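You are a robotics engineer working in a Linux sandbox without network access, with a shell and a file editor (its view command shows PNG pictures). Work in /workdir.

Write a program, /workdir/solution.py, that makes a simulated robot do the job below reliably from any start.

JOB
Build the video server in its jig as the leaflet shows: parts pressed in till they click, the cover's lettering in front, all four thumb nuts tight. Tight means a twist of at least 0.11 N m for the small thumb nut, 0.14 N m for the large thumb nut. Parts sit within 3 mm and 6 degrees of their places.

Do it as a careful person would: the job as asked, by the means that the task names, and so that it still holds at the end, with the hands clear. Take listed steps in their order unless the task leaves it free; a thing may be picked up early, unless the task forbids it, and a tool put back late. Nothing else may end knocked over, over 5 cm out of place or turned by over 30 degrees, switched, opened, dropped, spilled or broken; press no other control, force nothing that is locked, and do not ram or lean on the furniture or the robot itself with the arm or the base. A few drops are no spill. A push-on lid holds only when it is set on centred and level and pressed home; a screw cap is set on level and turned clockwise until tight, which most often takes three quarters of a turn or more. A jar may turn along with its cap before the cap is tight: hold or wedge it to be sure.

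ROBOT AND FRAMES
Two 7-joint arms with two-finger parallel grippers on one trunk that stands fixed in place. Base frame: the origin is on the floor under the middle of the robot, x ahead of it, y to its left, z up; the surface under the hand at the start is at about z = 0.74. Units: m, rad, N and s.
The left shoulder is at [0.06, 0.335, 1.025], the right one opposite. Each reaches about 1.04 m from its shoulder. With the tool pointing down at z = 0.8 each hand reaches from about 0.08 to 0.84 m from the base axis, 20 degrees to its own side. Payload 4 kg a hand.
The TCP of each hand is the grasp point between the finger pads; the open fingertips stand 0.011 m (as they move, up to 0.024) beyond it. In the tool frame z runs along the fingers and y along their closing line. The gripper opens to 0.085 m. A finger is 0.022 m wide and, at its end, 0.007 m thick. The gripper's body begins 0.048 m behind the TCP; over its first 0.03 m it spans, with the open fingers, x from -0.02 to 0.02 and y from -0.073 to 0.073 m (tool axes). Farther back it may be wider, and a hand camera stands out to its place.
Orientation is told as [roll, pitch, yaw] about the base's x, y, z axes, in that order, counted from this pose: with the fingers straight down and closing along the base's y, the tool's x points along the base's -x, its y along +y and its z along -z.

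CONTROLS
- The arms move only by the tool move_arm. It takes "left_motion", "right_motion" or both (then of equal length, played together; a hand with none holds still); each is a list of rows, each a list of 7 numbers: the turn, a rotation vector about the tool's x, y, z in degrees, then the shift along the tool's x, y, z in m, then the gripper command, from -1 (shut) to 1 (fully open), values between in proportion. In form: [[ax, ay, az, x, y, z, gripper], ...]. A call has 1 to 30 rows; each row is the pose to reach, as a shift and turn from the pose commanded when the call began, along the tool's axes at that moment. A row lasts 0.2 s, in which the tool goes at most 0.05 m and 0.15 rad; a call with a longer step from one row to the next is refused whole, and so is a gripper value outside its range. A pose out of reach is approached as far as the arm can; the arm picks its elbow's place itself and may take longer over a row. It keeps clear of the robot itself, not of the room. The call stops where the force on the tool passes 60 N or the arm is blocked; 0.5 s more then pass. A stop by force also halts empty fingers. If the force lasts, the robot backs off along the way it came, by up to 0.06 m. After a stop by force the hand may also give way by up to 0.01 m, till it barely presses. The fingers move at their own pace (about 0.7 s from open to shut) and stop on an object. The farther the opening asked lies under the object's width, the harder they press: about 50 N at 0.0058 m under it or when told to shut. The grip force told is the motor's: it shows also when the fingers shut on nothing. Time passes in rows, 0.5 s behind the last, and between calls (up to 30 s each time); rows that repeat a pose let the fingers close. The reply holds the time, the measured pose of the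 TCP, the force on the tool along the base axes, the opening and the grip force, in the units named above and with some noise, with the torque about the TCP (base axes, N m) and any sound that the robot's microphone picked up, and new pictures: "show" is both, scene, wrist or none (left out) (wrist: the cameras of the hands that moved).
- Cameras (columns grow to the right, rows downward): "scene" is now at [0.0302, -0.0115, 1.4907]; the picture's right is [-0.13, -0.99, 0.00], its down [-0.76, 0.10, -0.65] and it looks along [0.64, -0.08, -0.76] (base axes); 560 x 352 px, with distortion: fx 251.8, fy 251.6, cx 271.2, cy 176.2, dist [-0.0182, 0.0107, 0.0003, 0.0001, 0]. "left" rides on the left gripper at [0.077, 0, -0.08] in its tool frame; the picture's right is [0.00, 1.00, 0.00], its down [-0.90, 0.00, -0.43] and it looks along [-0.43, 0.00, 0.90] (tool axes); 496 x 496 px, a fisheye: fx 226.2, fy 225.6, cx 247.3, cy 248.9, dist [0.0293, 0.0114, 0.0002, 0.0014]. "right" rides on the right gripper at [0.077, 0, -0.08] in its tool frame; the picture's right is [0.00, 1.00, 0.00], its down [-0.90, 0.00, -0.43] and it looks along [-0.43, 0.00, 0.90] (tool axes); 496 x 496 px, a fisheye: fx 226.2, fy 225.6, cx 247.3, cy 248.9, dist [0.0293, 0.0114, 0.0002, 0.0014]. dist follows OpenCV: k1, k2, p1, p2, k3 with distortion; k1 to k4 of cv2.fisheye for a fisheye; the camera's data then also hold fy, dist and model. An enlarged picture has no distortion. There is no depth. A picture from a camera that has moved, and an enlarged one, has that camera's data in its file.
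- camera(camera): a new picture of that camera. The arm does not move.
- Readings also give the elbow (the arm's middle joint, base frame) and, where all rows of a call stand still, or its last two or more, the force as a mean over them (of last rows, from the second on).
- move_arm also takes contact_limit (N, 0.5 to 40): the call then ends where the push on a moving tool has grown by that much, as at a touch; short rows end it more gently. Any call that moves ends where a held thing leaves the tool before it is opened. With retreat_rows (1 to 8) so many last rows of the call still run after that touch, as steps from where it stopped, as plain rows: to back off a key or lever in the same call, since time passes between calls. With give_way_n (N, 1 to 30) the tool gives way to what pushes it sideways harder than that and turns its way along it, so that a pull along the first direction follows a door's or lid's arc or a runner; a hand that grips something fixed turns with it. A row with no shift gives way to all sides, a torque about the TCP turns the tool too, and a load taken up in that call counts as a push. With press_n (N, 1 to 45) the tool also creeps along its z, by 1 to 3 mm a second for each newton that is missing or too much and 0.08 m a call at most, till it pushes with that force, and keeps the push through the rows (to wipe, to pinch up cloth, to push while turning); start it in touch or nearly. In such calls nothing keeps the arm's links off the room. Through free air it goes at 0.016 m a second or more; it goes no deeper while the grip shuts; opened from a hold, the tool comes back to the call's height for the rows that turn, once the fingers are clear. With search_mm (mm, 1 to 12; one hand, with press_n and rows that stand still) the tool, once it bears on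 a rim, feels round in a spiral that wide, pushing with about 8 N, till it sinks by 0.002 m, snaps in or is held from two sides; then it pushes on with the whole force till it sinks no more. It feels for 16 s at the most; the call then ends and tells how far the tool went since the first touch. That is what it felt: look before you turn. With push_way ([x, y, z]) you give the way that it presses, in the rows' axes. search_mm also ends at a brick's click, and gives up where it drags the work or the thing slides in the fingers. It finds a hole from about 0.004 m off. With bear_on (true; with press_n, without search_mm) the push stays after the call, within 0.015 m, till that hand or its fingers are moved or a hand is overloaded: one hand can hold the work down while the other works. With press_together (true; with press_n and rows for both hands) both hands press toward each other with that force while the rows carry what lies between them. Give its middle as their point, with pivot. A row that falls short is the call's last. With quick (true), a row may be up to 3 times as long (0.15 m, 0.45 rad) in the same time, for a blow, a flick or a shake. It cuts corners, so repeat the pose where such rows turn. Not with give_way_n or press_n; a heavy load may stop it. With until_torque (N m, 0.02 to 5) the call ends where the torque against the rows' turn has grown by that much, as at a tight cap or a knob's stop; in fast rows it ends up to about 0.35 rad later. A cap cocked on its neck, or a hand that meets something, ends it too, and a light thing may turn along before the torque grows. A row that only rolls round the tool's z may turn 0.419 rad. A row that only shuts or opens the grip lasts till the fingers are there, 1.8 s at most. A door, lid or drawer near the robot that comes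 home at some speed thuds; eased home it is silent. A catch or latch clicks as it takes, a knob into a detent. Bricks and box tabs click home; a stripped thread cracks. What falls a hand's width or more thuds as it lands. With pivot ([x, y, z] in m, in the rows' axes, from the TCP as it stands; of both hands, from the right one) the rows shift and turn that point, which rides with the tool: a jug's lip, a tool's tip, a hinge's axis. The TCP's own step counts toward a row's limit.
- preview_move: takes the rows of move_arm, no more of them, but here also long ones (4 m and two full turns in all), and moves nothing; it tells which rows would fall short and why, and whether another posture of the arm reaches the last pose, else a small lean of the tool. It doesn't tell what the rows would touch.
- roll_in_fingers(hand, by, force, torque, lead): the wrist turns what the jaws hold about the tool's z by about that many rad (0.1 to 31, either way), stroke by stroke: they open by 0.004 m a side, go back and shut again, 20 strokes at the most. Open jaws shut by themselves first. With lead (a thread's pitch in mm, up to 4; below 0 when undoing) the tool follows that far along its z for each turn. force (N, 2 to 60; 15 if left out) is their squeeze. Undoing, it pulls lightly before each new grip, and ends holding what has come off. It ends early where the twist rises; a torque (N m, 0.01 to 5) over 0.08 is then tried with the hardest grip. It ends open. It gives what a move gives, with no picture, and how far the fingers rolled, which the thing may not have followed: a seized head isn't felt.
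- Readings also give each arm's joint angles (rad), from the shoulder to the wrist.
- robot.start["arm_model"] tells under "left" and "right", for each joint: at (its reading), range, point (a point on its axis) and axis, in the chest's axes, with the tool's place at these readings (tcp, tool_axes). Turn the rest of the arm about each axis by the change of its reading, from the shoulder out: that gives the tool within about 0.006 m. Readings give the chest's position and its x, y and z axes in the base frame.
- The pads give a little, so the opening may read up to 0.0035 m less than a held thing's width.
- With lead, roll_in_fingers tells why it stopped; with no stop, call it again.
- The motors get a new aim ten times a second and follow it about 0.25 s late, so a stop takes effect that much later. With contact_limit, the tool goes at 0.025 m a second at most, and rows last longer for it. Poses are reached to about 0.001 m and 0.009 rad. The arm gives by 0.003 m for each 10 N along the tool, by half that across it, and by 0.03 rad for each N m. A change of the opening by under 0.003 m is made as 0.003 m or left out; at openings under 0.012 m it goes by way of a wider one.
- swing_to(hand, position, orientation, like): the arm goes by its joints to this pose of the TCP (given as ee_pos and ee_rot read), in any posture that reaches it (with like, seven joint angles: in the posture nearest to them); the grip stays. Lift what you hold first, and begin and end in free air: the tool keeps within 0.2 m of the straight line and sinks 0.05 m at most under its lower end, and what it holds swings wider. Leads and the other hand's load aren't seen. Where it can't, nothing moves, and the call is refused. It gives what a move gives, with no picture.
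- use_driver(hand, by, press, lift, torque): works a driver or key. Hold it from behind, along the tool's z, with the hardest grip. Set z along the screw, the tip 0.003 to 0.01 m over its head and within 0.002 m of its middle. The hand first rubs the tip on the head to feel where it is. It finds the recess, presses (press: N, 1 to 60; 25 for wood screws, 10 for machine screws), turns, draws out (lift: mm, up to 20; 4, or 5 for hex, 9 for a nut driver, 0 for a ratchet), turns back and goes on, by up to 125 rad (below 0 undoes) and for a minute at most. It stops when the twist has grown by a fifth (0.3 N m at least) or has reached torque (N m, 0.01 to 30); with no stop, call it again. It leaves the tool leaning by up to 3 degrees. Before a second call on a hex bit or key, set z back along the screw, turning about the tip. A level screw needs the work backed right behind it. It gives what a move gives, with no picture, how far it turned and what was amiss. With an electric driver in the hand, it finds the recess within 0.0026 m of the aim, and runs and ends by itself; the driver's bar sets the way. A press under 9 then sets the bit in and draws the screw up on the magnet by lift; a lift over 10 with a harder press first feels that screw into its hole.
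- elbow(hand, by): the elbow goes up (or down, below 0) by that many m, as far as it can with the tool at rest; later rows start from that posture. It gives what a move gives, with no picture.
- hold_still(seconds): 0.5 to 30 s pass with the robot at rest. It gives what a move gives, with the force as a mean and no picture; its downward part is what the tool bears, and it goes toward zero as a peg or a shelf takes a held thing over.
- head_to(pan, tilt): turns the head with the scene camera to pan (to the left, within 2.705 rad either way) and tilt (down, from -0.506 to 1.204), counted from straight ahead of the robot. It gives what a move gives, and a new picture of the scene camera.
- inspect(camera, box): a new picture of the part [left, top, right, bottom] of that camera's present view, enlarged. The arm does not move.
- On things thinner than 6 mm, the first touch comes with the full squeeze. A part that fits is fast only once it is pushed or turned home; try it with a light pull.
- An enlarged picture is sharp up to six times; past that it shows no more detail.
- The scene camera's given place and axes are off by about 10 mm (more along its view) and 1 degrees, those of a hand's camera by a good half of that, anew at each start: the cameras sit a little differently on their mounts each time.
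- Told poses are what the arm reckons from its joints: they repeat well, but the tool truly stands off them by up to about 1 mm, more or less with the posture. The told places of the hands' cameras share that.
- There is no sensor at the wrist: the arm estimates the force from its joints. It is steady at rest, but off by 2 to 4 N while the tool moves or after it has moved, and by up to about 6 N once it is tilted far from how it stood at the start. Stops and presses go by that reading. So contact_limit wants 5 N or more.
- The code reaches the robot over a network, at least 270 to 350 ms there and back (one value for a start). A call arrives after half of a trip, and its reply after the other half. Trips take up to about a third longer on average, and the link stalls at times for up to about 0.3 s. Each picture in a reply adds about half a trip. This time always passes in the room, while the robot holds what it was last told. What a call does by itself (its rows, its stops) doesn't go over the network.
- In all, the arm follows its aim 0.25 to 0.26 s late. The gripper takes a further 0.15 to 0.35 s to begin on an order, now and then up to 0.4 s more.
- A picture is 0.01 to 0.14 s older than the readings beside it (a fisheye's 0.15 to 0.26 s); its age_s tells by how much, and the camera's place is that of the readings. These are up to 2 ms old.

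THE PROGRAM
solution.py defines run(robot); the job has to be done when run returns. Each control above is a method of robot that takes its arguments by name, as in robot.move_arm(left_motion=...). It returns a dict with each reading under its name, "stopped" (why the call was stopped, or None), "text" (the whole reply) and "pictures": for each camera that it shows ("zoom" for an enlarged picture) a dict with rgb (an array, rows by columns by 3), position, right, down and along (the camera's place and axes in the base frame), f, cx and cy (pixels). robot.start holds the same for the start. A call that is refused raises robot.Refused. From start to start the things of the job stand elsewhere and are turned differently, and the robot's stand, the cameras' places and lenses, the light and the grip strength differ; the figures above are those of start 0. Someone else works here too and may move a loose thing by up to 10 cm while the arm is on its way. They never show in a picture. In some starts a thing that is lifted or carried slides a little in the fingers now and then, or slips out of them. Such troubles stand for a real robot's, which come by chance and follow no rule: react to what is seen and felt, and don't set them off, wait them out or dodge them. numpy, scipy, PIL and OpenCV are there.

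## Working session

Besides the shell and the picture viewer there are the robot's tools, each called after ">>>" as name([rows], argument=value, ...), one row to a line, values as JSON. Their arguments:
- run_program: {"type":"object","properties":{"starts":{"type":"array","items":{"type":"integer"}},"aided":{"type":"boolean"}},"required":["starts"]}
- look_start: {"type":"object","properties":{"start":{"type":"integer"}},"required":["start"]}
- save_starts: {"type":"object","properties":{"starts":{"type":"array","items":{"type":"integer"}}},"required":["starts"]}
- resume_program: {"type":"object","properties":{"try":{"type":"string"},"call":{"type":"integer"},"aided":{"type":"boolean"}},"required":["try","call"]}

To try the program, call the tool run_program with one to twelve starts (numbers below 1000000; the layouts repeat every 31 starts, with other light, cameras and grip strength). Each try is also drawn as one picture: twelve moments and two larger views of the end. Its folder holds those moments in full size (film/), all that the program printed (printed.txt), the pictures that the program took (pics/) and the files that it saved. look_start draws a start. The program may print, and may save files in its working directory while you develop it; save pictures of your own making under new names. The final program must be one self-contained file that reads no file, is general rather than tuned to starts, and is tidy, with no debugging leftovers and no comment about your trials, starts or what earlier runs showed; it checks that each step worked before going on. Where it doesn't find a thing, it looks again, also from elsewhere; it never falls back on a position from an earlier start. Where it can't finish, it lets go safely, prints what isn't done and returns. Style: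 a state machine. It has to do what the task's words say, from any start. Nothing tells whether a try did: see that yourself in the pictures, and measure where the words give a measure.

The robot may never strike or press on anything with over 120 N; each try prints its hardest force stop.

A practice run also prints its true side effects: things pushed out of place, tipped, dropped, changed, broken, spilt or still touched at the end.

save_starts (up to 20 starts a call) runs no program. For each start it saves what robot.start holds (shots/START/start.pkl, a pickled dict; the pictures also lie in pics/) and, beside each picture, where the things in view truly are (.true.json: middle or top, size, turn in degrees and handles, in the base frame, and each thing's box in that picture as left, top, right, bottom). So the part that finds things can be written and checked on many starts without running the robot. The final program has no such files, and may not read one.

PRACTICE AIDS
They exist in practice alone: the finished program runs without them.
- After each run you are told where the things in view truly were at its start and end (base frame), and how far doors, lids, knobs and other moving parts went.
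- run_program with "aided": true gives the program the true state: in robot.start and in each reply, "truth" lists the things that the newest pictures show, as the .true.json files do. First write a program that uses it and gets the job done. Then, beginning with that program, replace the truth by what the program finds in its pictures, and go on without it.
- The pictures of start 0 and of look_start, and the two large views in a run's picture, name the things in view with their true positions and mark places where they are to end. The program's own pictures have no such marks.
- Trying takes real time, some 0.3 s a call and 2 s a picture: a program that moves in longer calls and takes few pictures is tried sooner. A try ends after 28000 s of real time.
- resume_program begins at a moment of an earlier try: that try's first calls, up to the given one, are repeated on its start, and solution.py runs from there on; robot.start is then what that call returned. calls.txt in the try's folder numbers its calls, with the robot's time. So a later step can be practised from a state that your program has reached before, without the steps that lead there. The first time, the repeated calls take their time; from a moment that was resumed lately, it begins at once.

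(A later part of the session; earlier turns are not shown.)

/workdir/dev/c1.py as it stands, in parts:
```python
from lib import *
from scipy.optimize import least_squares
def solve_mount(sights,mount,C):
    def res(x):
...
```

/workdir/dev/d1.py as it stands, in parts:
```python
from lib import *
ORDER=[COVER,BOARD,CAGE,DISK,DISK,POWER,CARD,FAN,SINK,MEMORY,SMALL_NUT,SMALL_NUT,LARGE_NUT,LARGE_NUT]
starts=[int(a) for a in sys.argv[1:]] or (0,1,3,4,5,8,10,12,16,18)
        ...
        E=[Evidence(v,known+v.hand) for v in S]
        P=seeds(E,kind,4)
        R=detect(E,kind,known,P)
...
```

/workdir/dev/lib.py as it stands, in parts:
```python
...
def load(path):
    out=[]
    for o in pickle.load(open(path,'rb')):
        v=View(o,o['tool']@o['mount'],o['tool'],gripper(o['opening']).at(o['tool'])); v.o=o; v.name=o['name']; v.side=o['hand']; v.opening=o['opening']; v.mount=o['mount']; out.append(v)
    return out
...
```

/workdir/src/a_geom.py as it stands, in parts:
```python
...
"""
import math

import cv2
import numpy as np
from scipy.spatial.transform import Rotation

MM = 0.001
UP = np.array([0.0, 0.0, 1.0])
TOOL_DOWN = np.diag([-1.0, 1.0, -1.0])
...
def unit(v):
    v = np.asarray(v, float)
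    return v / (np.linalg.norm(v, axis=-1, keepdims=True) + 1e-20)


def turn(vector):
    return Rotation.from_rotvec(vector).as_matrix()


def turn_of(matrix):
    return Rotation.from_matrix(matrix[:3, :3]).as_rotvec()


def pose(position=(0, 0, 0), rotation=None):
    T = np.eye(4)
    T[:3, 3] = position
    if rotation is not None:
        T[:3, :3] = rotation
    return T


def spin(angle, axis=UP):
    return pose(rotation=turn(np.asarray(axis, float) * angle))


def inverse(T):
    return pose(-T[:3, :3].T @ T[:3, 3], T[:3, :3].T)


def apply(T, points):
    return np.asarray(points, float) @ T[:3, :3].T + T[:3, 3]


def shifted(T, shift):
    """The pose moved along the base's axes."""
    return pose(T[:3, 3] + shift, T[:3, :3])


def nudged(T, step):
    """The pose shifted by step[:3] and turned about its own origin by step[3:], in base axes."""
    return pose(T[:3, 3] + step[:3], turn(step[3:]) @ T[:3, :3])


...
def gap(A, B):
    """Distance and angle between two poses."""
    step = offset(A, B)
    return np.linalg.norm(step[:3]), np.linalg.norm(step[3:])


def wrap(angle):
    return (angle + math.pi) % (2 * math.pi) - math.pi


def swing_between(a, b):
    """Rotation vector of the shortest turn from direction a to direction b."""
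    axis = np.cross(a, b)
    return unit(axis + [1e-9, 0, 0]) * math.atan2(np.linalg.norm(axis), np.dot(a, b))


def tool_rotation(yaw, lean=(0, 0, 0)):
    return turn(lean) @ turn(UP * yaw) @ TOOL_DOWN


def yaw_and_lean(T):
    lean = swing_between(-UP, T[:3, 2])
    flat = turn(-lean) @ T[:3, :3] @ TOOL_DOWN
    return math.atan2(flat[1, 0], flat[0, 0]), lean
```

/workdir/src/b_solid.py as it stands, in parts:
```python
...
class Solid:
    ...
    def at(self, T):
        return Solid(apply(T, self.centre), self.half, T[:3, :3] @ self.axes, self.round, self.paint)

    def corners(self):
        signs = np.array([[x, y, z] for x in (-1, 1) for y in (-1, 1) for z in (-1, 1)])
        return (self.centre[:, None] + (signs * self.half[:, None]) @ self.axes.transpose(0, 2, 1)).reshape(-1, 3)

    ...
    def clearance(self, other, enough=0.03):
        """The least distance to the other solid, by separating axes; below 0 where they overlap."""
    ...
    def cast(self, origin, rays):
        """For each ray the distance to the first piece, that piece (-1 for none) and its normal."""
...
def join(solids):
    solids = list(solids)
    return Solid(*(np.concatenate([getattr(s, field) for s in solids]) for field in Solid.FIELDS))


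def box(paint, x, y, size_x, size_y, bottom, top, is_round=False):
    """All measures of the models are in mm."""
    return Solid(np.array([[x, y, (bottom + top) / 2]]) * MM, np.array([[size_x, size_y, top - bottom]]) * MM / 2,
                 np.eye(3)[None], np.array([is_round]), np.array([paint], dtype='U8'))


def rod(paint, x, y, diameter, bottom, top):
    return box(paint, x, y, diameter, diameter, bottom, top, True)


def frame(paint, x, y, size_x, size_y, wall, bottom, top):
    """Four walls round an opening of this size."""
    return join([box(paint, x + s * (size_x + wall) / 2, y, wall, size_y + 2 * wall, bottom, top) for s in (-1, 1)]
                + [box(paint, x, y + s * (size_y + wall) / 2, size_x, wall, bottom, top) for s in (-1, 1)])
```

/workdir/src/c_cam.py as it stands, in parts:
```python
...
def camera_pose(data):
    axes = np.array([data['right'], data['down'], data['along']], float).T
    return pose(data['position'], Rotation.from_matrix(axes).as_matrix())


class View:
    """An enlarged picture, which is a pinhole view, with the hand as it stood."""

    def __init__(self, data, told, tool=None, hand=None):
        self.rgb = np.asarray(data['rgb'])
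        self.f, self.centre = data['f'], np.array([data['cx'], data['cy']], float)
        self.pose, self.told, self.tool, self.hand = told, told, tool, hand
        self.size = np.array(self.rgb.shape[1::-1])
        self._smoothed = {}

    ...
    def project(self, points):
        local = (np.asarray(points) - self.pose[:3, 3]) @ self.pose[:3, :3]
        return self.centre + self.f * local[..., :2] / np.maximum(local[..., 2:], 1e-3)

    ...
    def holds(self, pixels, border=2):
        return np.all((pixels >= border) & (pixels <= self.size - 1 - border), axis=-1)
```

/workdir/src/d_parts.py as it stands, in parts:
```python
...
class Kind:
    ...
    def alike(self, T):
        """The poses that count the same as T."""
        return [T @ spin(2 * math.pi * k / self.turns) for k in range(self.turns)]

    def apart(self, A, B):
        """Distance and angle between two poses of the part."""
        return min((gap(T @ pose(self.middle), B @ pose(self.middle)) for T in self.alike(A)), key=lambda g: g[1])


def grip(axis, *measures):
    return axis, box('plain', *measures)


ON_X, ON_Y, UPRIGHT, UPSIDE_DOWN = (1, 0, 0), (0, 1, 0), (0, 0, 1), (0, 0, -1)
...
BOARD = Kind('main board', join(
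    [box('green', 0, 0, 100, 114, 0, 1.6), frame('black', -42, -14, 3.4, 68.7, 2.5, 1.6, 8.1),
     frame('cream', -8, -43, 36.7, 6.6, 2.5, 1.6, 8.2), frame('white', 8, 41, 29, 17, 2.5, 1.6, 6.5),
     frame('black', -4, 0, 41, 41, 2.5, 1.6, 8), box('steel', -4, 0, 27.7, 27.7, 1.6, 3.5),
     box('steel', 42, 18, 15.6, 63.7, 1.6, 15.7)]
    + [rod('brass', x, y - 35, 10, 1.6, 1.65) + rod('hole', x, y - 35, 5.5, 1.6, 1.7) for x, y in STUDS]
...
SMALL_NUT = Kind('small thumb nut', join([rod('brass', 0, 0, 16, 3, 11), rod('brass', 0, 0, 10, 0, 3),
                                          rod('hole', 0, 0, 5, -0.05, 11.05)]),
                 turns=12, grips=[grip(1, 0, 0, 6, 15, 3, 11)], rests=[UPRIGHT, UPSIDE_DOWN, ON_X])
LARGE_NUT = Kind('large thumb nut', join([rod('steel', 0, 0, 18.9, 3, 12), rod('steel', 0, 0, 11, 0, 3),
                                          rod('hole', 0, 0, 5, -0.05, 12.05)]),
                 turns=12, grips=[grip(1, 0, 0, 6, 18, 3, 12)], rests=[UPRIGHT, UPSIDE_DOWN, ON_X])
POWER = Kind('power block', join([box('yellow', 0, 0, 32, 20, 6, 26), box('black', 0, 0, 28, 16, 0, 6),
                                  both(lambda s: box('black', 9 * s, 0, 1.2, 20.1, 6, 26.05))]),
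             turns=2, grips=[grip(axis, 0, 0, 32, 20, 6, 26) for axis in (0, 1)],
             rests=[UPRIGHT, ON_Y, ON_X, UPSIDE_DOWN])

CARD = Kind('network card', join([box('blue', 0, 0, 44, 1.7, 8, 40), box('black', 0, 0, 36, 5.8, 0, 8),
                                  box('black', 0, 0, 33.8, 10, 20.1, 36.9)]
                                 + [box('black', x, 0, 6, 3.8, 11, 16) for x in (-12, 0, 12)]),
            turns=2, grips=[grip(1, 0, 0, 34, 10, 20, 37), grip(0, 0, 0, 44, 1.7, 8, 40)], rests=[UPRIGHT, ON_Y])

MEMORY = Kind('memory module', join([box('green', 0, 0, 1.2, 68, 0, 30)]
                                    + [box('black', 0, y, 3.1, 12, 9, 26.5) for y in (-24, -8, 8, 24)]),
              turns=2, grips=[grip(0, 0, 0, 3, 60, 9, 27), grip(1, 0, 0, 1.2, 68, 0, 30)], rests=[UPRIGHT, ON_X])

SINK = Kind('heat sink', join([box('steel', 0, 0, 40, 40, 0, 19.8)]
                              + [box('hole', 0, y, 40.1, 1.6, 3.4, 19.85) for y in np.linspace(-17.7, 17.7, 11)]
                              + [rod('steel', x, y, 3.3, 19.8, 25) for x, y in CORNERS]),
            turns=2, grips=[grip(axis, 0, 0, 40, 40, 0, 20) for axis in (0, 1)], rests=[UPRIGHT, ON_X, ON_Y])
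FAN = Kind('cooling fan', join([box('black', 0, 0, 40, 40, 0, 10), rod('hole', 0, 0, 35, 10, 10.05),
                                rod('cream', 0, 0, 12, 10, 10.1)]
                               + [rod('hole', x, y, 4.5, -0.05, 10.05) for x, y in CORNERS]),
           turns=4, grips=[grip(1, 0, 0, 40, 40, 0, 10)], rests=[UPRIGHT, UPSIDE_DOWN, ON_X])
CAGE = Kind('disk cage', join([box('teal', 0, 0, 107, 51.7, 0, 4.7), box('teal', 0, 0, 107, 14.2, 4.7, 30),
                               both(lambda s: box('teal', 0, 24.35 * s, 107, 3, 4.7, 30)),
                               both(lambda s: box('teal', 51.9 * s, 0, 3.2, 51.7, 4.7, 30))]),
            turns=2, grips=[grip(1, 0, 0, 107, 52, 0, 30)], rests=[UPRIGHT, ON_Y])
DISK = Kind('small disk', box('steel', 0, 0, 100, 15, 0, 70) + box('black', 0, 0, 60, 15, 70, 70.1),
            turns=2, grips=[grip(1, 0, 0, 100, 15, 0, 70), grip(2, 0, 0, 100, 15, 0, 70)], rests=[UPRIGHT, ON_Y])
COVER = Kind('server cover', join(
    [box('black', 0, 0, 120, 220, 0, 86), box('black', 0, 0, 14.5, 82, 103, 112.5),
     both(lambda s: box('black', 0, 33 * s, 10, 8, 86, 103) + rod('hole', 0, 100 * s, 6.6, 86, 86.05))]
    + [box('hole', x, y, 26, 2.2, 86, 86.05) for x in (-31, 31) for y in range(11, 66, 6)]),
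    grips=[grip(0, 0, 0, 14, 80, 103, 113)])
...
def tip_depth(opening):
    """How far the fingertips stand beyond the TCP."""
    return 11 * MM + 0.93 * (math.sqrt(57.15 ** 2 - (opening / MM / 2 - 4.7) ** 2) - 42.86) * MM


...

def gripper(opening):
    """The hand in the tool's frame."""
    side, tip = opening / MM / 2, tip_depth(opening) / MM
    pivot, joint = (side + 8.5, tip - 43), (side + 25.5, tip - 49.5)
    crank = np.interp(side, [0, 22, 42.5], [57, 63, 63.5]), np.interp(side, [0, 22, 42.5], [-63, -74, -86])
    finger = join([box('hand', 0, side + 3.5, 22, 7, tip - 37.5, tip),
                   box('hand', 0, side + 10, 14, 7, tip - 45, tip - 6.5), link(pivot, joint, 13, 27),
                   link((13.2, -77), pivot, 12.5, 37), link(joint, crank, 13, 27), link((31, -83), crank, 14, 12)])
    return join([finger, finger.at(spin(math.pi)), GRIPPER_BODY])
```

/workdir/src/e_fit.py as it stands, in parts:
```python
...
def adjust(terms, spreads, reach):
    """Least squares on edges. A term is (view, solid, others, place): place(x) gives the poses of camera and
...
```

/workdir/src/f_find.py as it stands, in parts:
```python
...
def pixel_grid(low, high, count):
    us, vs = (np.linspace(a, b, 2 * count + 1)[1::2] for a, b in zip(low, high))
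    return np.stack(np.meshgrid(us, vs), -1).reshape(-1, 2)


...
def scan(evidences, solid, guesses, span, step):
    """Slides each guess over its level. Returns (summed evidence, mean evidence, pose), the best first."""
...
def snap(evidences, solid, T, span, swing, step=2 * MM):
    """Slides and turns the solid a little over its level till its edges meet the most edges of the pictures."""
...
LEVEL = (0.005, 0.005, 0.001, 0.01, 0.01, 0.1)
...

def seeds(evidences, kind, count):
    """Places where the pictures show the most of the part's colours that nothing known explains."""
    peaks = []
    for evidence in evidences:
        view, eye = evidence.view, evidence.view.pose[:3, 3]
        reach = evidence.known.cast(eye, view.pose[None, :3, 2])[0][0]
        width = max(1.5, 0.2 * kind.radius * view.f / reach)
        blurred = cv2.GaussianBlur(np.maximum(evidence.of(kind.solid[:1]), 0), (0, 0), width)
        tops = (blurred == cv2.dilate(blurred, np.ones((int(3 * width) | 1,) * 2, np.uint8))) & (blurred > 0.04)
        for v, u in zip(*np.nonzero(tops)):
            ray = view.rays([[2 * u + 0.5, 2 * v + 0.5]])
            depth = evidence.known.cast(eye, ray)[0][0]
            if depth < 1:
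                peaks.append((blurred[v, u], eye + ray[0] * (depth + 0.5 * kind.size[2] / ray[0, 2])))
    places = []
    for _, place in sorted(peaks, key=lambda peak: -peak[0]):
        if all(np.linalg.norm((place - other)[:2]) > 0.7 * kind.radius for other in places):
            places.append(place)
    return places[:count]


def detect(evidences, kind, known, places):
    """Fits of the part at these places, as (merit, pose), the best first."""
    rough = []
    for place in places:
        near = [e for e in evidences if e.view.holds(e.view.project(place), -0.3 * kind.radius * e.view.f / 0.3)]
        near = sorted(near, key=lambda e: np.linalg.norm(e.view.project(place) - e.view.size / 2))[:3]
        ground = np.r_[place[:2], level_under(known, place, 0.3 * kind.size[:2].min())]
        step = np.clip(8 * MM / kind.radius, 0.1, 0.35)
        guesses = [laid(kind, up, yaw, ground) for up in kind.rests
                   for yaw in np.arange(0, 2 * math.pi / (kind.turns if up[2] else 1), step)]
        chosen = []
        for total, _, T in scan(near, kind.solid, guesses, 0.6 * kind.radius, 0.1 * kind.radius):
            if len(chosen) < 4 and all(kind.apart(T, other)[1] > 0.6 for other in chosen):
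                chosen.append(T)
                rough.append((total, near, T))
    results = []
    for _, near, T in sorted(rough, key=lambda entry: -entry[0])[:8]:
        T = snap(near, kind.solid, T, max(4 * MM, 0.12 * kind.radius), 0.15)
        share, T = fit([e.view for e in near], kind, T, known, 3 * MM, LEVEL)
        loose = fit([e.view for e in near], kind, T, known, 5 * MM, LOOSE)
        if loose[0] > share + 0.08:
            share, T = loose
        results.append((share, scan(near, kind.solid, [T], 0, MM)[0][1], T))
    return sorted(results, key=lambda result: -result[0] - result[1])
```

View /workdir/v/a.png

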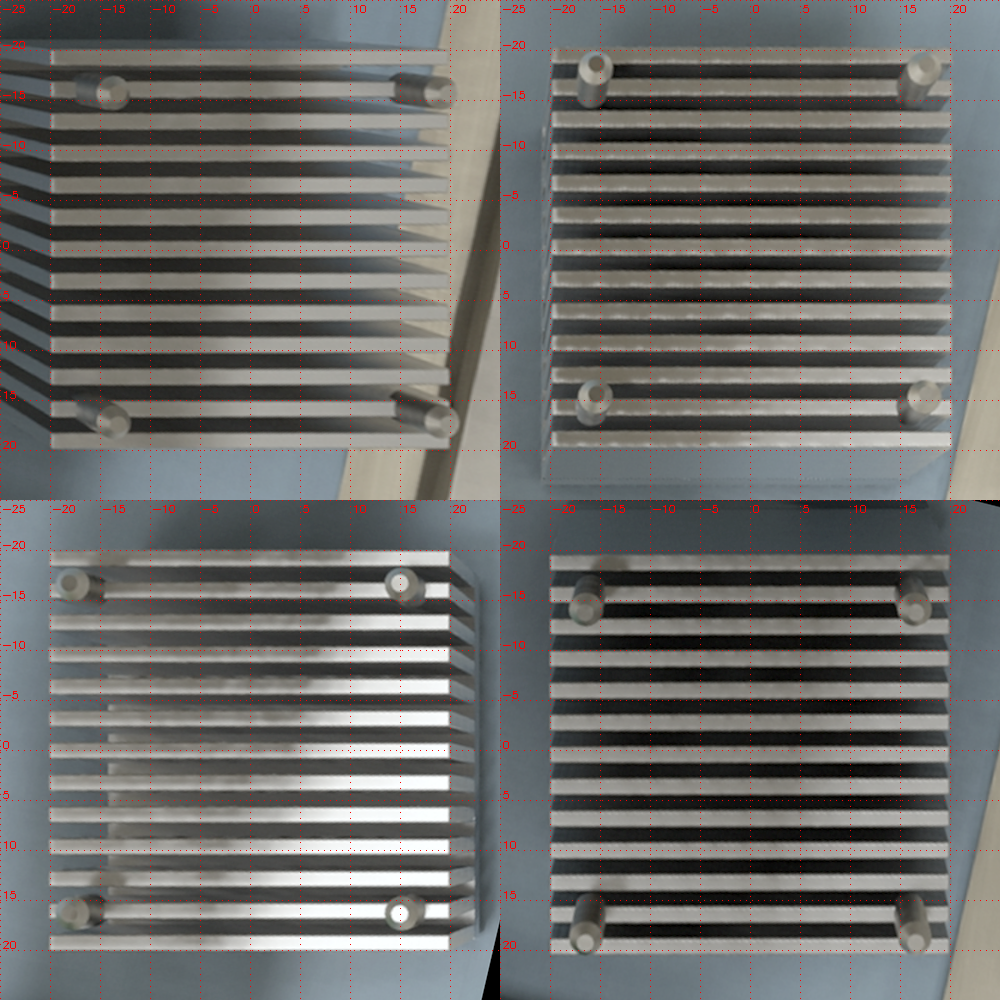

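```bash
cd /workdir; python3 - <<'E'
import re
def sub(f,a,b,n=1):
    s=open(f).read(); assert a in s,(f,a); open(f,'w').write(s.replace(a,b) if n==0 else s.replace(a,b,n))
sub('src/d_parts.py',"np.linspace(-17.7, 17.7, 11)","np.linspace(-17.6, 17.6, 12)")
sub('src/d_parts.py',"box('steel', 0, 0, 40, 40, 0, 19.8)","box('steel', 0, 0, 40, 40, 0, 20)")
sub('src/d_parts.py',"3.4, 19.85)","3.4, 20.05)")
sub('src/d_parts.py',"rod('steel', x, y, 3.3, 19.8, 25)","rod('steel', x, y, 3.4, 20, 25)")
sub('src/a_geom.py',"from scipy.spatial","from scipy.optimize import least_squares\nfrom scipy.spatial")
s=open('src/f_find.py').read()
i=s.index('LEVEL = ')
j=s.index('def seeds')
k=s.index('def detect')
s=s[:i]+'''LEVEL = (0.005, 0.005, 0.001, 0.005, 0.005, 0.1)
LOOSE = (0.005, 0.005, 0.005, 0.2, 0.2, 0.1)


def fit(views, solid, T, others, reach, spreads, pivot=None):
    """How large a share of the solid's edges the views show, and its pose near T at which they do.

    The spreads tell how far it may shift along and turn about the pivot's axes."""
    if pivot is None:
        pivot = pose(solid.at(T).corners().mean(0))

    def placed(x):
        return pivot @ nudged(np.eye(4), x[:6]) @ inverse(pivot) @ T

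    def term(index, view):
        return (view, solid, others + view.hand,
                lambda x: (shifted(view.told, x[6 + 3 * index:9 + 3 * index]), placed(x)))

    play = [0.3 * MM if len(views) > 1 else 0.01 * MM] * 3 * len(views)
    x, share = adjust([term(*pair) for pair in enumerate(views)], [*spreads, *play], reach)
    for view in views:
        view.pose = view.told
    return share, placed(x)


def ground_under(known, place, radius):
    """Points of the highest known surfaces round this place."""
    eye = np.array([place[0], place[1], 5.0])
    rays = unit(np.c_[pixel_grid(eye[:2] - radius, eye[:2] + radius, 15), np.full(225, place[2])] - eye)
    return eye + rays * np.minimum(known.cast(eye, rays)[0], 5.0)[:, None]


def supports(known, kind, place):
    """Frames on which a part may lie at this place: a level one, and a sloping one where the ground has a step."""
    level = np.r_[place[:2], ground_under(known, place, 0.3 * kind.size[:2].min())[:, 2].max()]
    ground = ground_under(known, place, 0.7 * kind.radius) - level
    ground = ground[np.abs(ground[:, 2]) < 15 * MM]
    if len(ground) < 20 or np.ptp(ground[:, 2]) < 2 * MM:
        return [pose(level)]
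    *slope, height = np.linalg.lstsq(np.c_[ground[:, :2], np.ones(len(ground))], ground[:, 2], rcond=None)[0]
    normal = unit(np.r_[np.negative(slope), 1.0])
    return [pose(level), pose(level + UP * (height + 2 * MM), turn(swing_between(UP, normal)))]


def laid(kind, up, yaw):
    """The pose of a part that lies on the origin with one of its own directions up."""
    rotation = turn(UP * yaw) @ turn(swing_between(up, UP))
    middle, lowest = rotation @ kind.middle, (kind.solid.corners() @ rotation[2]).min()
    return pose(-np.array([middle[0], middle[1], lowest]), rotation)


'''+s[j:k]+'''def detect(evidences, kind, known, places):
    """Fits of the part at these places, as (merit, share of edges met, pose), the best first."""
    rough = []
    for place in places:
        near = [e for e in evidences if e.view.holds(e.view.project(place), -0.3 * kind.radius * e.view.f / 0.3)]
        near = sorted(near, key=lambda e: np.linalg.norm(e.view.project(place) - e.view.size / 2))[:3]
        step = np.clip(8 * MM / kind.radius, 0.1, 0.35)
        lies = [laid(kind, up, yaw) for up in kind.rests
                for yaw in np.arange(0, 2 * math.pi / (kind.turns if up[2] else 1), step)]
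        grounds = supports(known, kind, place) if near else []
        for ground in grounds:
            chosen = []
            for total, _, T in scan(near, kind.solid, [ground @ lie for lie in lies], 0.6 * kind.radius,
                                    0.1 * kind.radius):
                if len(chosen) < 4 and all(kind.apart(T, other)[1] > 0.6 for other in chosen):
                    chosen.append(T)
                    rough.append((total * (1 + kind.habit(T)), near, T, len(grounds) > 1, ground is grounds[0]))
    results = []
    for _, near, T, uneven, level in sorted(rough, key=lambda entry: -entry[0])[:8]:
        views = [e.view for e in near]
        T = snap(near, kind.solid, T, max(4 * MM, 0.12 * kind.radius), 0.15, min(2 * MM, kind.radius / 25))
        share, T = fit(views, kind.solid, T, known, 2.5 * MM, LEVEL) if level else (0.0, T)
        if uneven:
            loose = fit(views, kind.solid, T, known, 5 * MM, LOOSE)
            if loose[0] > share + 0.08:
                share, T = loose
        colour = scan(near, kind.solid, [T], 0, MM)[0][1]
        results.append((share + 0.5 * colour + kind.habit(T) - 0.05 * (not level), share, T))
    return sorted(results, key=lambda result: -result[0])
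'''
open('src/f_find.py','w').write(s)
sub('src/d_parts.py','''    def apart(self''','''    def habit(self, T):
        """How much likelier than others this way to lie is: the first of the rests is the usual one."""
        return 0.12 * (abs(T[2, :3] @ self.rests[0]) if self.rests[0, 2] == 0 else T[2, 2]) ** 9

    def apart(self''')
sub('src/d_parts.py',"rests=[UPRIGHT, ON_Y, ON_X, UPSIDE_DOWN]","rests=[ON_Y, UPRIGHT, ON_X, UPSIDE_DOWN]")
sub('src/d_parts.py',"grip(0, 0, 0, 44, 1.7, 8, 40)], rests=[UPRIGHT, ON_Y])","grip(0, 0, 0, 44, 1.7, 8, 40)], rests=[ON_Y, UPRIGHT])")
sub('dev/d1.py',"SMALL_NUT,SMALL_NUT,LARGE_NUT,LARGE_NUT","LARGE_NUT,LARGE_NUT,SMALL_NUT,SMALL_NUT")
sub('dev/d1.py',"seeds(E,kind,4)","seeds(E,kind,6)")
sub('src/d_parts.py',"if self.rests[0, 2] == 0 else T[2, 2]) ** 9","if self.rests[0, 2] == 0 else max(T[2, 2], 0)) ** 4")
E
(python3 dev/d1.py 0 1 3 4 5 > /tmp/o1 2>&1 & python3 dev/d1.py 8 10 12 16 18 > /tmp/o2 2>&1; wait); cat /tmp/o1 /tmp/o2
```

```text
0 64 s cover 1.08/0.86(0.26/0.08) | board 1.12/0.74(0.45/0.35) | cage 1.07/0.72(0.61/0.50) | disk 1.20/0.86(0.26/0.26) | disk 1.08/0.68(0.15/0.20) | block 1.09/0.87(0.63/0.55) | card 1.19/0.80(0.34/0.41) | fan 1.16/0.76(0.59/0.37) | sink 1.20/0.86(0.64/0.47) | modul 0.66/0.54(0.21/0.20) | nut 1.19/0.84(0.55/0.36) | nut 1.16/0.93(0.72/0.48) | nut 1.21/0.87 | nut 1.19/0.77(0.47/0.59)
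1 51 s cover 1.24/0.83(0.32/0.09) | board 1.05/0.79(0.50/0.38) | cage 1.01/0.68(0.66/0.48) | disk 1.18/0.87(0.19/0.24) | disk 1.08/0.61(0.40/0.29) | block 1.19/0.84(0.82/0.60) | card 1.17/0.84(0.32/0.38) | fan 1.12/0.74(0.42/0.32) | sink 1.34/0.89(0.07/0.12) | modul 0.74/0.59(0.17/0.17) | nut 1.46/0.94(0.70/0.42) | nut 1.36/0.87(0.68/0.40) | nut 1.20/0.89 | nut 1.06/0.78(0.35/0.39)
3 53 s cover 1.24/0.86(0.40/0.10) | board 1.00/0.76(0.51/0.37) | cage 1.00/0.70(0.63/0.48) | disk 1.21/0.91(0.33/0.22) | disk 1.02/0.59(0.27/0.24) | block 1.13/0.86 | card 1.18/0.73(0.34/0.31) | fan 1.09/0.78(0.31/0.28) | sink 1.26/0.91(0.91/0.68) | modul 0.75/0.58(0.12/0.10) | nut 1.21/0.81(0.59/0.39) | nut 1.18/0.86(0.92/0.51) | nut 1.13/0.76 | nut 0.60/0.41(0.46/0.39) !!4mm 90/0
4 54 s cover 1.19/0.85(0.29/0.07) | board 0.97/0.74(0.49/0.36) | cage 1.03/0.71(0.65/0.48) | disk 1.05/0.64(0.31/0.28) | disk 0.94/0.78(0.55/0.47) | block 1.24/0.87(0.47/0.47) | card 1.09/0.68(0.43/0.36) | fan 1.20/0.86(0.61/0.36) | sink 1.15/0.82(0.81/0.58) | modul 0.70/0.58(0.57/0.69) | nut 1.21/0.86(0.94/0.47) | nut 1.08/0.84(0.94/0.47) | nut 1.09/0.86 | nut 1.04/0.65(0.49/0.58)
5 55 s cover 1.15/0.85(0.42/0.29) | board 1.01/0.77(0.41/0.31) | cage 0.95/0.63(0.80/0.60) | disk 1.22/0.83(0.35/0.23) | disk 0.99/0.77(0.50/0.41) | block 1.12/0.83(0.72/0.57) | card 1.18/0.72(0.09/0.19) | fan 1.14/0.81(0.65/0.41) | sink 1.23/0.89(0.70/0.48) | modul 0.71/0.55(0.12/0.11) | nut 1.46/0.95(0.67/0.40) | nut 1.35/0.89(0.67/0.40) | nut 1.18/0.88 | nut 1.08/0.79(0.26/0.43)
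8 62 s cover 1.09/0.86(0.34/0.18) | board 1.04/0.78(0.51/0.37) | cage 1.05/0.72(0.71/0.55) | disk 1.18/0.88(0.27/0.29) | disk 1.05/0.66(0.50/0.53) | block 1.17/0.86(0.66/0.53) | card 1.06/0.79(0.44/0.36) | fan 1.12/0.78(0.60/0.37) !!4mm 14/15 | sink 1.16/0.86(0.62/0.50) | modul 0.69/0.54(0.10/0.11) | nut 1.30/0.88(0.55/0.44) | nut 1.18/0.96(0.55/0.44) | nut 1.20/0.90 | nut 0.95/0.76(0.52/0.61)
10 51 s cover 1.22/0.85(0.32/0.08) | board 1.10/0.80(0.45/0.34) | cage 1.00/0.71(0.64/0.51) | disk 1.30/0.92(0.32/0.33) | disk 1.12/0.72(0.53/0.42) | block 1.10/0.89(0.66/0.51) | card 1.16/0.77(0.14/0.15) | fan 1.10/0.83(0.67/0.45) | sink 1.20/0.89(0.62/0.49) | modul 0.76/0.62(0.11/0.14) | nut 1.50/0.96(0.65/0.41) | nut 1.40/0.91(0.33/0.34) | nut 1.09/0.76 | nut 0.58/0.38(0.56/0.61) !!3mm 90/0
12 50 s cover 1.23/0.85(0.42/0.18) | board 1.00/0.78(0.34/0.28) | cage 0.99/0.70(0.61/0.47) | disk 1.27/0.89(0.40/0.37) | disk 1.08/0.69(0.33/0.24) | block 1.07/0.86(0.58/0.55) | card 1.14/0.67(0.08/0.13) | fan 1.21/0.81(0.49/0.49) | sink 1.19/0.73(0.80/0.49) | modul 0.67/0.56(0.29/0.28) | nut 1.19/0.81(0.83/0.52) | nut 1.19/0.94(0.83/0.52) | nut 1.10/0.77 | nut 0.89/0.69(0.89/0.69) !!308mm 2/0
16 52 s cover 1.30/0.88(0.34/0.07) | board 1.02/0.78(0.50/0.36) | cage 1.04/0.73(0.67/0.50) | disk 1.17/0.90(0.25/0.18) | disk 1.06/0.64(0.43/0.36) !!3mm 5/0 | block 0.74/0.52(0.17/0.24) !!3mm 90/64 | card 1.16/0.71(0.40/0.36) | fan 1.30/0.87(0.60/0.60) | sink 0.93/0.70(0.82/0.75) | modul 0.69/0.55(0.16/0.14) | nut 1.23/0.90(0.94/0.50) | nut 1.17/0.96(0.94/0.50) | nut 1.05/0.68 | nut 0.54/0.41(0.30/0.41) !!4mm 90/0
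18 47 s cover 1.26/0.87(0.32/0.05) | board 1.06/0.74(0.50/0.35) | cage 0.75/0.68(0.75/0.68) !!13mm 90/0 | disk 1.21/0.90(0.32/0.33) | disk 1.05/0.68(0.47/0.37) | block 1.23/0.88(1.00/0.76) | card 1.15/0.73(0.09/0.23) | fan 1.04/0.74(0.64/0.38) | sink 1.16/0.82(0.51/0.28) | modul 0.71/0.55(0.13/0.18) | nut 1.46/0.93(0.87/0.47) | nut 1.33/0.83(0.87/0.47) | nut 1.20/0.77 | nut 0.52/0.36(0.49/0.46) !!3mm 90/0
```

```bash
cd /workdir; cat > src/k_kin.py <<'E'


# ---------------------------------------------------------------- reach

class Kinematics:
    """An arm as shoulder, elbow and wrist: enough to tell what it reaches. Takes one pose or a stack of them."""

    SWIVELS = np.radians([20, 35, 50, 65])[:, None]

    def __init__(self, start, name):
        model = start['arm_model'][name]
        chest = pose(start['chest position'], np.array(start['chest axes']).T)
        points = apply(chest, model['point'])
        axes = np.array(model['axis']) @ chest[:3, :3].T
        tool = chest @ pose(model['tcp'], np.array(model['tool_axes']).T)
        self.side = 1.0 if name == 'left' else -1.0
        self.shoulder = points[1]
        self.upper = np.linalg.norm(points[3] - points[1])
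        self.fore = np.linalg.norm(points[5] - points[3])
        self.hand = np.linalg.norm(tool[:3, 3] - points[5])
        self.bend_limit = model['range'][5][1]
        self.roll_limit = model['range'][6][1]
        self.roll_sense = np.sign(axes[6] @ tool[:3, 2])
        self.roll_zero = 0.0
        self.roll_zero = model['at'][6] - self._wrist(tool, unit(points[5] - points[3])[None])[1][0]

    def _wrist(self, T, forearms):
        x, y, z = np.moveaxis(forearms @ T[..., :3, :3], -1, 0)
        return np.arctan2(np.hypot(x, y), z), wrap(self.roll_zero - self.roll_sense * np.arctan2(-x, y))

    def joints(self, T):
        """Spare reach, and the last two joints for a few places of the elbow."""
        span = (T[..., :3, 3] - self.hand * T[..., :3, 2] - self.shoulder)[..., None, :]
        length = np.linalg.norm(span, axis=-1, keepdims=True)
        spare = self.upper + self.fore - length[..., 0, 0]
        length = np.minimum(length, self.upper + self.fore - 1e-4)
        along = unit(span)
        upward = unit(UP - along * along[..., 2:])
        outward = self.side * np.cross(upward, along)
        ahead = (self.upper ** 2 - self.fore ** 2 + length ** 2) / (2 * length)
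        radius = np.sqrt(np.maximum(self.upper ** 2 - ahead ** 2, 0.0))
        elbows = ahead * along + radius * (np.cos(self.SWIVELS) * upward + np.sin(self.SWIVELS) * outward)
        return (spare, *self._wrist(T, unit(length * along - elbows)))

    def margin(self, T):
        """Above 0 where the pose is in reach, 1 where it is reached with ease."""
        spare, bend, roll = self.joints(T)
        wrist = np.minimum.reduce([(self.bend_limit - 0.08 - bend) / 0.3, (bend - 0.3) / 0.3,
                                   (self.roll_limit - 0.12 - np.abs(roll)) / 0.4])
        return np.minimum.reduce([(spare - 0.008) / 0.03, (0.47 - spare) / 0.05, np.sort(wrist)[..., -2],
                                  np.ones_like(spare)])

    def roll(self, T):
        return self.joints(T)[2][1]

    def within_reach(self, T):
        """The pose, leaning away from the shoulder as far as the arm needs to get there."""
        axis = unit(np.cross(T[:3, 3] - self.shoulder, UP))
        for _ in range(40):
            if self.joints(T)[0] > 0.01:
                break
            T = nudged(T, np.r_[0, 0, 0, 0.015 * axis])
        return T
E
cat > src/l_plan.py <<'E'


# ---------------------------------------------------------------- choosing grasps

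PAD_HALF_WIDTH = 11 * MM
MOST_TILT = 0.96


class Grasps:
    """The ways to hold one kind of part: poses of the tool in the part's frame, with their widths and costs."""

    def __init__(self, kind):
        found = [entry for axis, block in kind.grips for entry in self._on(kind, axis, block.centre[0], block.half[0])]
        turned = kind.alike(np.eye(4))[:max(1, kind.turns // 2)]
        found = [(T @ tool @ side, *rest) for tool, *rest in found for T in turned for side in (spin(0), spin(math.pi))]
        self.tools, self.widths, self.costs = (np.array(column) for column in zip(*found))

    @staticmethod
    def _on(kind, axis, centre, half):
        closing, width = np.eye(3)[axis], 2 * half[axis]
        others = [k for k in range(3) if k != axis]
        face = np.zeros((900, 3))
        face[:, others] = pixel_grid(-half[others], half[others], 30)
        jaws = gripper(width + 6 * MM)
        for angle in np.radians(np.arange(0, 360, 7.5)):
            z = turn(closing * angle) @ np.eye(3)[others[1]]
            x = np.cross(closing, z)
            along, across = face @ z, face @ x
            room = max(0.0, across.max() - 0.7 * PAD_HALF_WIDTH)
            for slide in np.linspace(-room, room, 2 * min(4, round(room / 0.007)) + 3)[1:-1] if room > 0.004 else [0.0]:
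                under = np.abs(across - slide) < PAD_HALF_WIDTH
                for bite in np.array([3.5, 5, 7, 9, 13, 20]) * MM:
                    depth = along[under].min() + bite
                    patch = face[under & (along < depth)]
                    tool = pose(centre + slide * x + (depth - tip_depth(width)) * z, np.c_[x, closing, z])
                    spread = np.linalg.norm(patch.std(0))
                    lever = np.linalg.norm((centre + patch.mean(0) - kind.middle)[:2])
                    if jaws.at(tool).clearance(kind.solid, 2 * MM) > MM:
                        yield tool, width, 2 * MM / spread + 3 * MM / bite + lever / 0.04


class Move:
    """One part's way from where it lies to a target, in one hand."""

    def __init__(self, hand, tool, width, target):
        self.hand, self.tool, self.width, self.target = hand, tool, width, target


class Target:
    """A pose for a part, and from how high above it the part has to come straight down."""

    def __init__(self, T, rise, cost=0.0, coaxial=False):
        self.pose, self.rise, self.cost, self.coaxial = T, rise, cost, coaxial


def strain(hand, tools, rise, easy_tilt):
    """The cost of reaching each of these poses and the one above it."""
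    tilt = np.arccos(np.clip(-tools[:, 2, 2], -1, 1))
    cost = np.full(len(tools), np.inf)
    usable = tilt < MOST_TILT
    above = tools[usable].copy()
    above[:, 2, 3] += rise
    margin = np.minimum(hand.kinematics.margin(tools[usable]), hand.kinematics.margin(above))
    cost[usable] = np.where(margin > 0, 0.5 * (1 - margin) ** 2 + (tilt[usable] / easy_tilt) ** 2, np.inf)
    return cost


def plan_move(hands, grasps, source, targets, scene):
    """The cheapest Move that is in reach and clear of the scene at both ends, or None."""
    options = []
    for hand in hands:
        picking = grasps.costs + strain(hand, source @ grasps.tools, 12 * MM, 0.8)
        usable = np.nonzero(picking < np.inf)[0]
        tools = grasps.tools[usable]
        for target in targets:
            costs = picking[usable] + strain(hand, target.pose @ tools, target.rise, 0.55) + target.cost
            if target.coaxial:
                costs[(tools[:, 2, 2] > -0.9999) | (np.abs(tools[:, :2, 3]).max(1) > 0.1 * MM)] = np.inf
            options += [(cost, index, hand, target) for cost, index in zip(costs, usable) if cost < np.inf]

    def tightness(T, index, play):
        tool, width = T @ grasps.tools[index], grasps.widths[index]
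        room = join([gripper(width), gripper(width + 2 * play)]).at(tool).clearance(scene, 8 * MM)
        return np.inf if room < 1.2 * MM else 1.2 * MM / room

    best, least, at_source = None, np.inf, {}
    for cost, index, hand, target in sorted(options, key=lambda option: option[0]):
        if cost + 0.3 >= least:
            break
        if index not in at_source:
            at_source[index] = tightness(source, index, 4 * MM)
        if cost + at_source[index] < least:
            cost += at_source[index] + tightness(target.pose, index, 3 * MM)
            if cost < least:
                best, least = Move(hand, grasps.tools[index], grasps.widths[index], target), cost
    return best
E
cat > src/m_hand.py <<'E'


# ---------------------------------------------------------------- a hand and its camera

FULL_OPENING = 0.085
SIGHT = np.array([-math.sin(0.27), 0.0, math.cos(0.27)])


class Trouble(Exception):
    """A step did not work out; the state machine decides where to go on."""


class Hand:
    def __init__(self, robot, name):
        self.robot, self.name = robot, name
        self.kinematics = Kinematics(robot.start, name)
        self.reply = robot.start
        self.lens = robot.start['pictures'][name]
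        self.bias, self.cast = np.zeros(3), np.ones(3)
        self.told_mount = inverse(self.pose) @ camera_pose(self.lens)
        self.mount = self.told_mount
        self.asked = FULL_OPENING
        self.load = None
        side = self.kinematics.side
        self.rest = pose(self.kinematics.shoulder + [0.3, 0.025 * side, 0.005], tool_rotation(1.2 * side))

    def reading(self, name):
        return self.reply[f'{self.name}_{name}']

    @property
    def pose(self):
        rotation = Rotation.from_euler('xyz', self.reading('ee_rot')).as_matrix()
        return pose(self.reading('ee_pos') + self.bias, rotation @ TOOL_DOWN)

    @property
    def opening(self):
        return self.reading('width')

    @property
    def force(self):
        return np.array(self.reply.get(self.name + '_mean force', self.reading('wrist_force')))

    def body(self):
        """The hand and what it holds, in the tool's frame."""
        return gripper(self.opening) if self.load is None else gripper(self.opening) + self.load

    def send(self, poses, **options):
        """One call of move_arm through these poses, counted from where the tool stands."""
        home = inverse(self.pose)
        grip = float(np.clip(2 * self.asked / FULL_OPENING - 1, -1, 1))
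        rows = [[*np.degrees(turn_of(home @ T)).tolist(), *(home @ T)[:3, 3].tolist(), grip] for T in poses]
        self.reply = self.robot.move_arm(**{self.name + '_motion': rows}, **options)
        return self.reply

    def path(self, goals, step=0.04, swing=0.11):
        """Poses along straight lines through the goals, turning the way that the last joint has room for."""
        poses, start, roll = [], self.pose, self.reading('joint angles')[6]
        for goal in goals:
            (yaw0, lean0), (yaw1, lean1) = yaw_and_lean(start), yaw_and_lean(goal)
            yaw, shift = wrap(yaw1 - yaw0), goal[:3, 3] - start[:3, 3]
            if gap(start, goal)[1] > 0.2:
                wanted = self.kinematics.roll_sense * (roll - self.kinematics.roll(goal))
                yaw += 2 * math.pi * round((wanted - yaw) / (2 * math.pi))
            count = max(1, math.ceil(np.linalg.norm(shift) / step),
                        math.ceil(math.hypot(yaw, np.linalg.norm(lean1 - lean0)) / swing))
            poses += [pose(start[:3, 3] + s * shift, tool_rotation(yaw0 + s * yaw, lean0 + s * (lean1 - lean0)))
                      for s in np.arange(1, count + 1) / count]
            start, roll = goal, self.kinematics.roll(goal)
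        return poses

    def follow(self, path, **options):
        """Returns False if the tool was stopped or fell short."""
        while path:
            count = math.ceil(len(path) / math.ceil(len(path) / 30))
            reply = self.send(path[:count], **options)
            distance, angle = gap(self.pose, path[count - 1])
            if reply['stopped'] or distance > 0.005 or angle > 0.025:
                return False
            path = path[count:]
        return True

    def move(self, goal, step=0.04, **options):
        return self.follow(self.path([goal], step), **options)

    def settle(self, goal):
        """Takes up what the tool still stands off a goal that it has come to."""
        for _ in range(3):
            distance, angle = gap(self.pose, goal)
            if distance < 0.2 * MM and angle < 0.002:
                break
            self.move(goal)

    def route(self, goal, scene, safe_level):
        """A path to the goal that keeps clear of the scene, over safe_level where the arm can; or None."""
        start, body = self.pose, self.body()
        ends = [(T, min(0.015, body.at(T).clearance(scene))) for T in (start, goal)]

        def over(T, level, inward):
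            hanging = T[2, 3] - body.at(T).corners()[:, 2].min()
            toward = unit((self.kinematics.shoulder - T[:3, 3]) * [1, 1, 0])
            return shifted(T, inward * toward + UP * max(0.0, level + hanging - T[2, 3]))

        def clear(T):
            needed = min(room + 0.15 * np.linalg.norm((T - end)[:2, 3]) for end, room in ends)
            return body.at(T).clearance(scene, 0.016) > min(0.012, needed - 0.3 * abs(needed) - 0.3 * MM)

        ways = [[over(start, level, inward), over(goal, level, inward), goal]
                for level in safe_level + np.array([0, 0.04, -0.04, -0.07]) for inward in (0.0, 0.06, 0.12)]
        if gap(start, goal)[0] < 0.05:
            ways.insert(0, [goal])
        for way in ways:
            path = [self.kinematics.within_reach(T) for T in self.path(way, 0.01, 0.03)]
            if all(clear(T) for T in path):
                return thinned(start, path)
        return None

    def set_opening(self, opening):
        self.asked = opening
        self.send([self.pose])

    def vantage(self, points, distance, slant, scene, earlier=()):
        """The best pose from which to look at these points, from another side than the earlier views; or None."""
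        centre, body = points.mean(0), self.body()
        leans = [np.zeros(3)] + [size * np.array([math.cos(a), math.sin(a), 0])
                                 for size in (0.25, 0.5) for a in np.arange(8) * math.pi / 4]
        turns = [tool_rotation(yaw, lean) for yaw in np.arange(12) * math.pi / 6 for lean in leans]
        tools = np.array([pose(centre - R @ (self.mount[:3, 3] + distance * SIGHT), R) for R in turns])
        sights, margins = tools[:, :3, :3] @ SIGHT, self.kinematics.margin(tools)
        costs = ((np.arccos(-sights[:, 2]) - slant) / 0.2) ** 2 + (1 - margins) - 3 * tools[:, 2, 2]
        costs += 0.2 * np.abs(self.kinematics.joints(tools)[2][:, 1] - self.reading('joint angles')[6])
        for view in earlier:
            costs += 3 * np.exp(-np.square(sights - unit(centre - view.pose[:3, 3])).sum(1) / 0.3)
        best, least = None, np.inf
        for index in np.argsort(costs):
            if costs[index] < least and margins[index] > 0.1 and body.at(tools[index]).clearance(scene) > 0.02:
                eye = apply(tools[index], self.mount[:3, 3])
                hidden = scene.cast(eye, unit(points - eye))[0] < np.linalg.norm(points - eye, axis=1) - 0.015
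                if costs[index] + 6 * hidden.mean() < least:
                    best, least = tools[index], costs[index] + 6 * hidden.mean()
        return best

    def look(self, points, border=0.1):
        """An enlarged picture of the part of the camera's view in which these points lie."""
        local = apply(inverse(self.pose @ self.mount), points)
        radius = np.hypot(local[:, 0], local[:, 1]) + 1e-9
        angle = np.minimum(np.arctan2(radius, local[:, 2]), 0.95)
        angle = angle * np.polyval([*self.lens['dist'][::-1], 1.0], angle ** 2)
        pixels = self.lens['f'] * local[:, :2] * (angle / radius)[:, None] + [self.lens['cx'], self.lens['cy']]
        middle = (pixels.min(0) + pixels.max(0)) / 2
        size = self.lens['rgb'].shape[0]
        half = int(np.clip(np.ptp(pixels, axis=0).max() * (0.5 + border), 42, 0.36 * size))
        u, v = np.clip(middle, half + 0.08 * size, 0.92 * size - half).astype(int).tolist()
        data = self.robot.inspect(camera=self.name, box=[u - half, v - half, u + half, v + half])['pictures']['zoom']
        tool = shifted(camera_pose(data) @ inverse(self.told_mount), self.bias)
        return View(data, tool @ self.mount, tool, gripper(self.opening).at(tool), self.cast)


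def thinned(start, path):
    """As few poses of a dense path as make rows of an allowed length and keep its corners."""
    kept, anchor = [], start
    for T, following in zip(path, path[1:]):
        distance, angle = gap(following, anchor)
        aside = np.linalg.norm(np.cross((T - anchor)[:3, 3], unit((following - anchor)[:3, 3])))
        if distance > 0.045 or angle > 0.135 or aside > MM:
            kept.append(T)
            anchor = T
    return kept + path[-1:]
E
python3 - <<'E'
def sub(f,a,b,n=1):
    s=open(f).read(); assert a in s,(f,a); open(f,'w').write(s.replace(a,b) if n==0 else s.replace(a,b,n))
sub('/workdir/src/c_cam.py',"tool=None, hand=None):","tool=None, hand=None, cast=1.0):")
sub('/workdir/src/c_cam.py',"self.hand = told, told, tool, hand","self.hand, self.cast = told, told, tool, hand, cast")
sub('/workdir/src/d_parts.py',"def gripper(opening):","@functools.lru_cache(maxsize=256)\ndef gripper(opening):")
sub('/workdir/src/a_geom.py',"import math\n","import functools\nimport math\n")
E
cat > dev/t.py <<'E'
from lib import *
st=pickle.load(open('shots/0/start.pkl','rb'))
class R: start=st
H=[Hand(R,'left'),Hand(R,'right')]
for h in H: print(h.kinematics.roll(h.pose),h.reading('joint angles')[6],h.kinematics.margin(h.pose))
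for k in (BOARD,SMALL_NUT,POWER,CARD,MEMORY,SINK,FAN,CAGE,DISK,COVER,LARGE_NUT):
    t=time.time(); g=Grasps(k); print(k.name,len(g.costs),g.costs.min().round(2),round(time.time()-t,1))
print(st.keys()); print({k:v for k,v in st['pictures']['scene'].items() if k!='rgb'})
E
python3 dev/t.py
```

```text
2.218018545125897 2.478 1.0
2.2783069708681136 2.505 1.0
main board 1206 1.51 0.7
small thumb nut 3456 0.84 0.1
power block 3120 0.39 0.2
network card 2880 0.39 0.1
memory module 4320 0.39 0.2
heat sink 4800 0.39 0.2
cooling fan 4032 0.42 0.1
disk cage 4752 0.39 0.2
small disk 9408 0.39 0.4
server cover 1880 0.42 0.3
large thumb nut 3456 0.79 0.1
dict_keys(['stopped', 'text', 'time_s', 'left_ee_pos', 'left_ee_rot', 'left_wrist_force', 'left_ft_torque', 'left_width', 'left_grasp_force', 'left_joint angles', 'left_elbow', 'right_ee_pos', 'right_ee_rot', 'right_wrist_force', 'right_ft_torque', 'right_width', 'right_grasp_force', 'right_joint angles', 'right_elbow', 'chest position', 'chest axes', 'head pan, tilt', 'pictures', 'arm_model'])
{'position': array([ 0.0302, -0.0115,  1.4907]), 'right': array([-0.1314, -0.9913,  0.    ]), 'down': array([-0.7568,  0.1003, -0.6459]), 'along': array([ 0.6403, -0.0849, -0.7634]), 'f': 251.8, 'cx': 271.2, 'cy': 176.2, 'fy': 251.6, 'dist': array([-0.0182,  0.0107,  0.0003,  0.0001,  0.    ]), 'model': 'radial', 'age_s': 0.018}
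```

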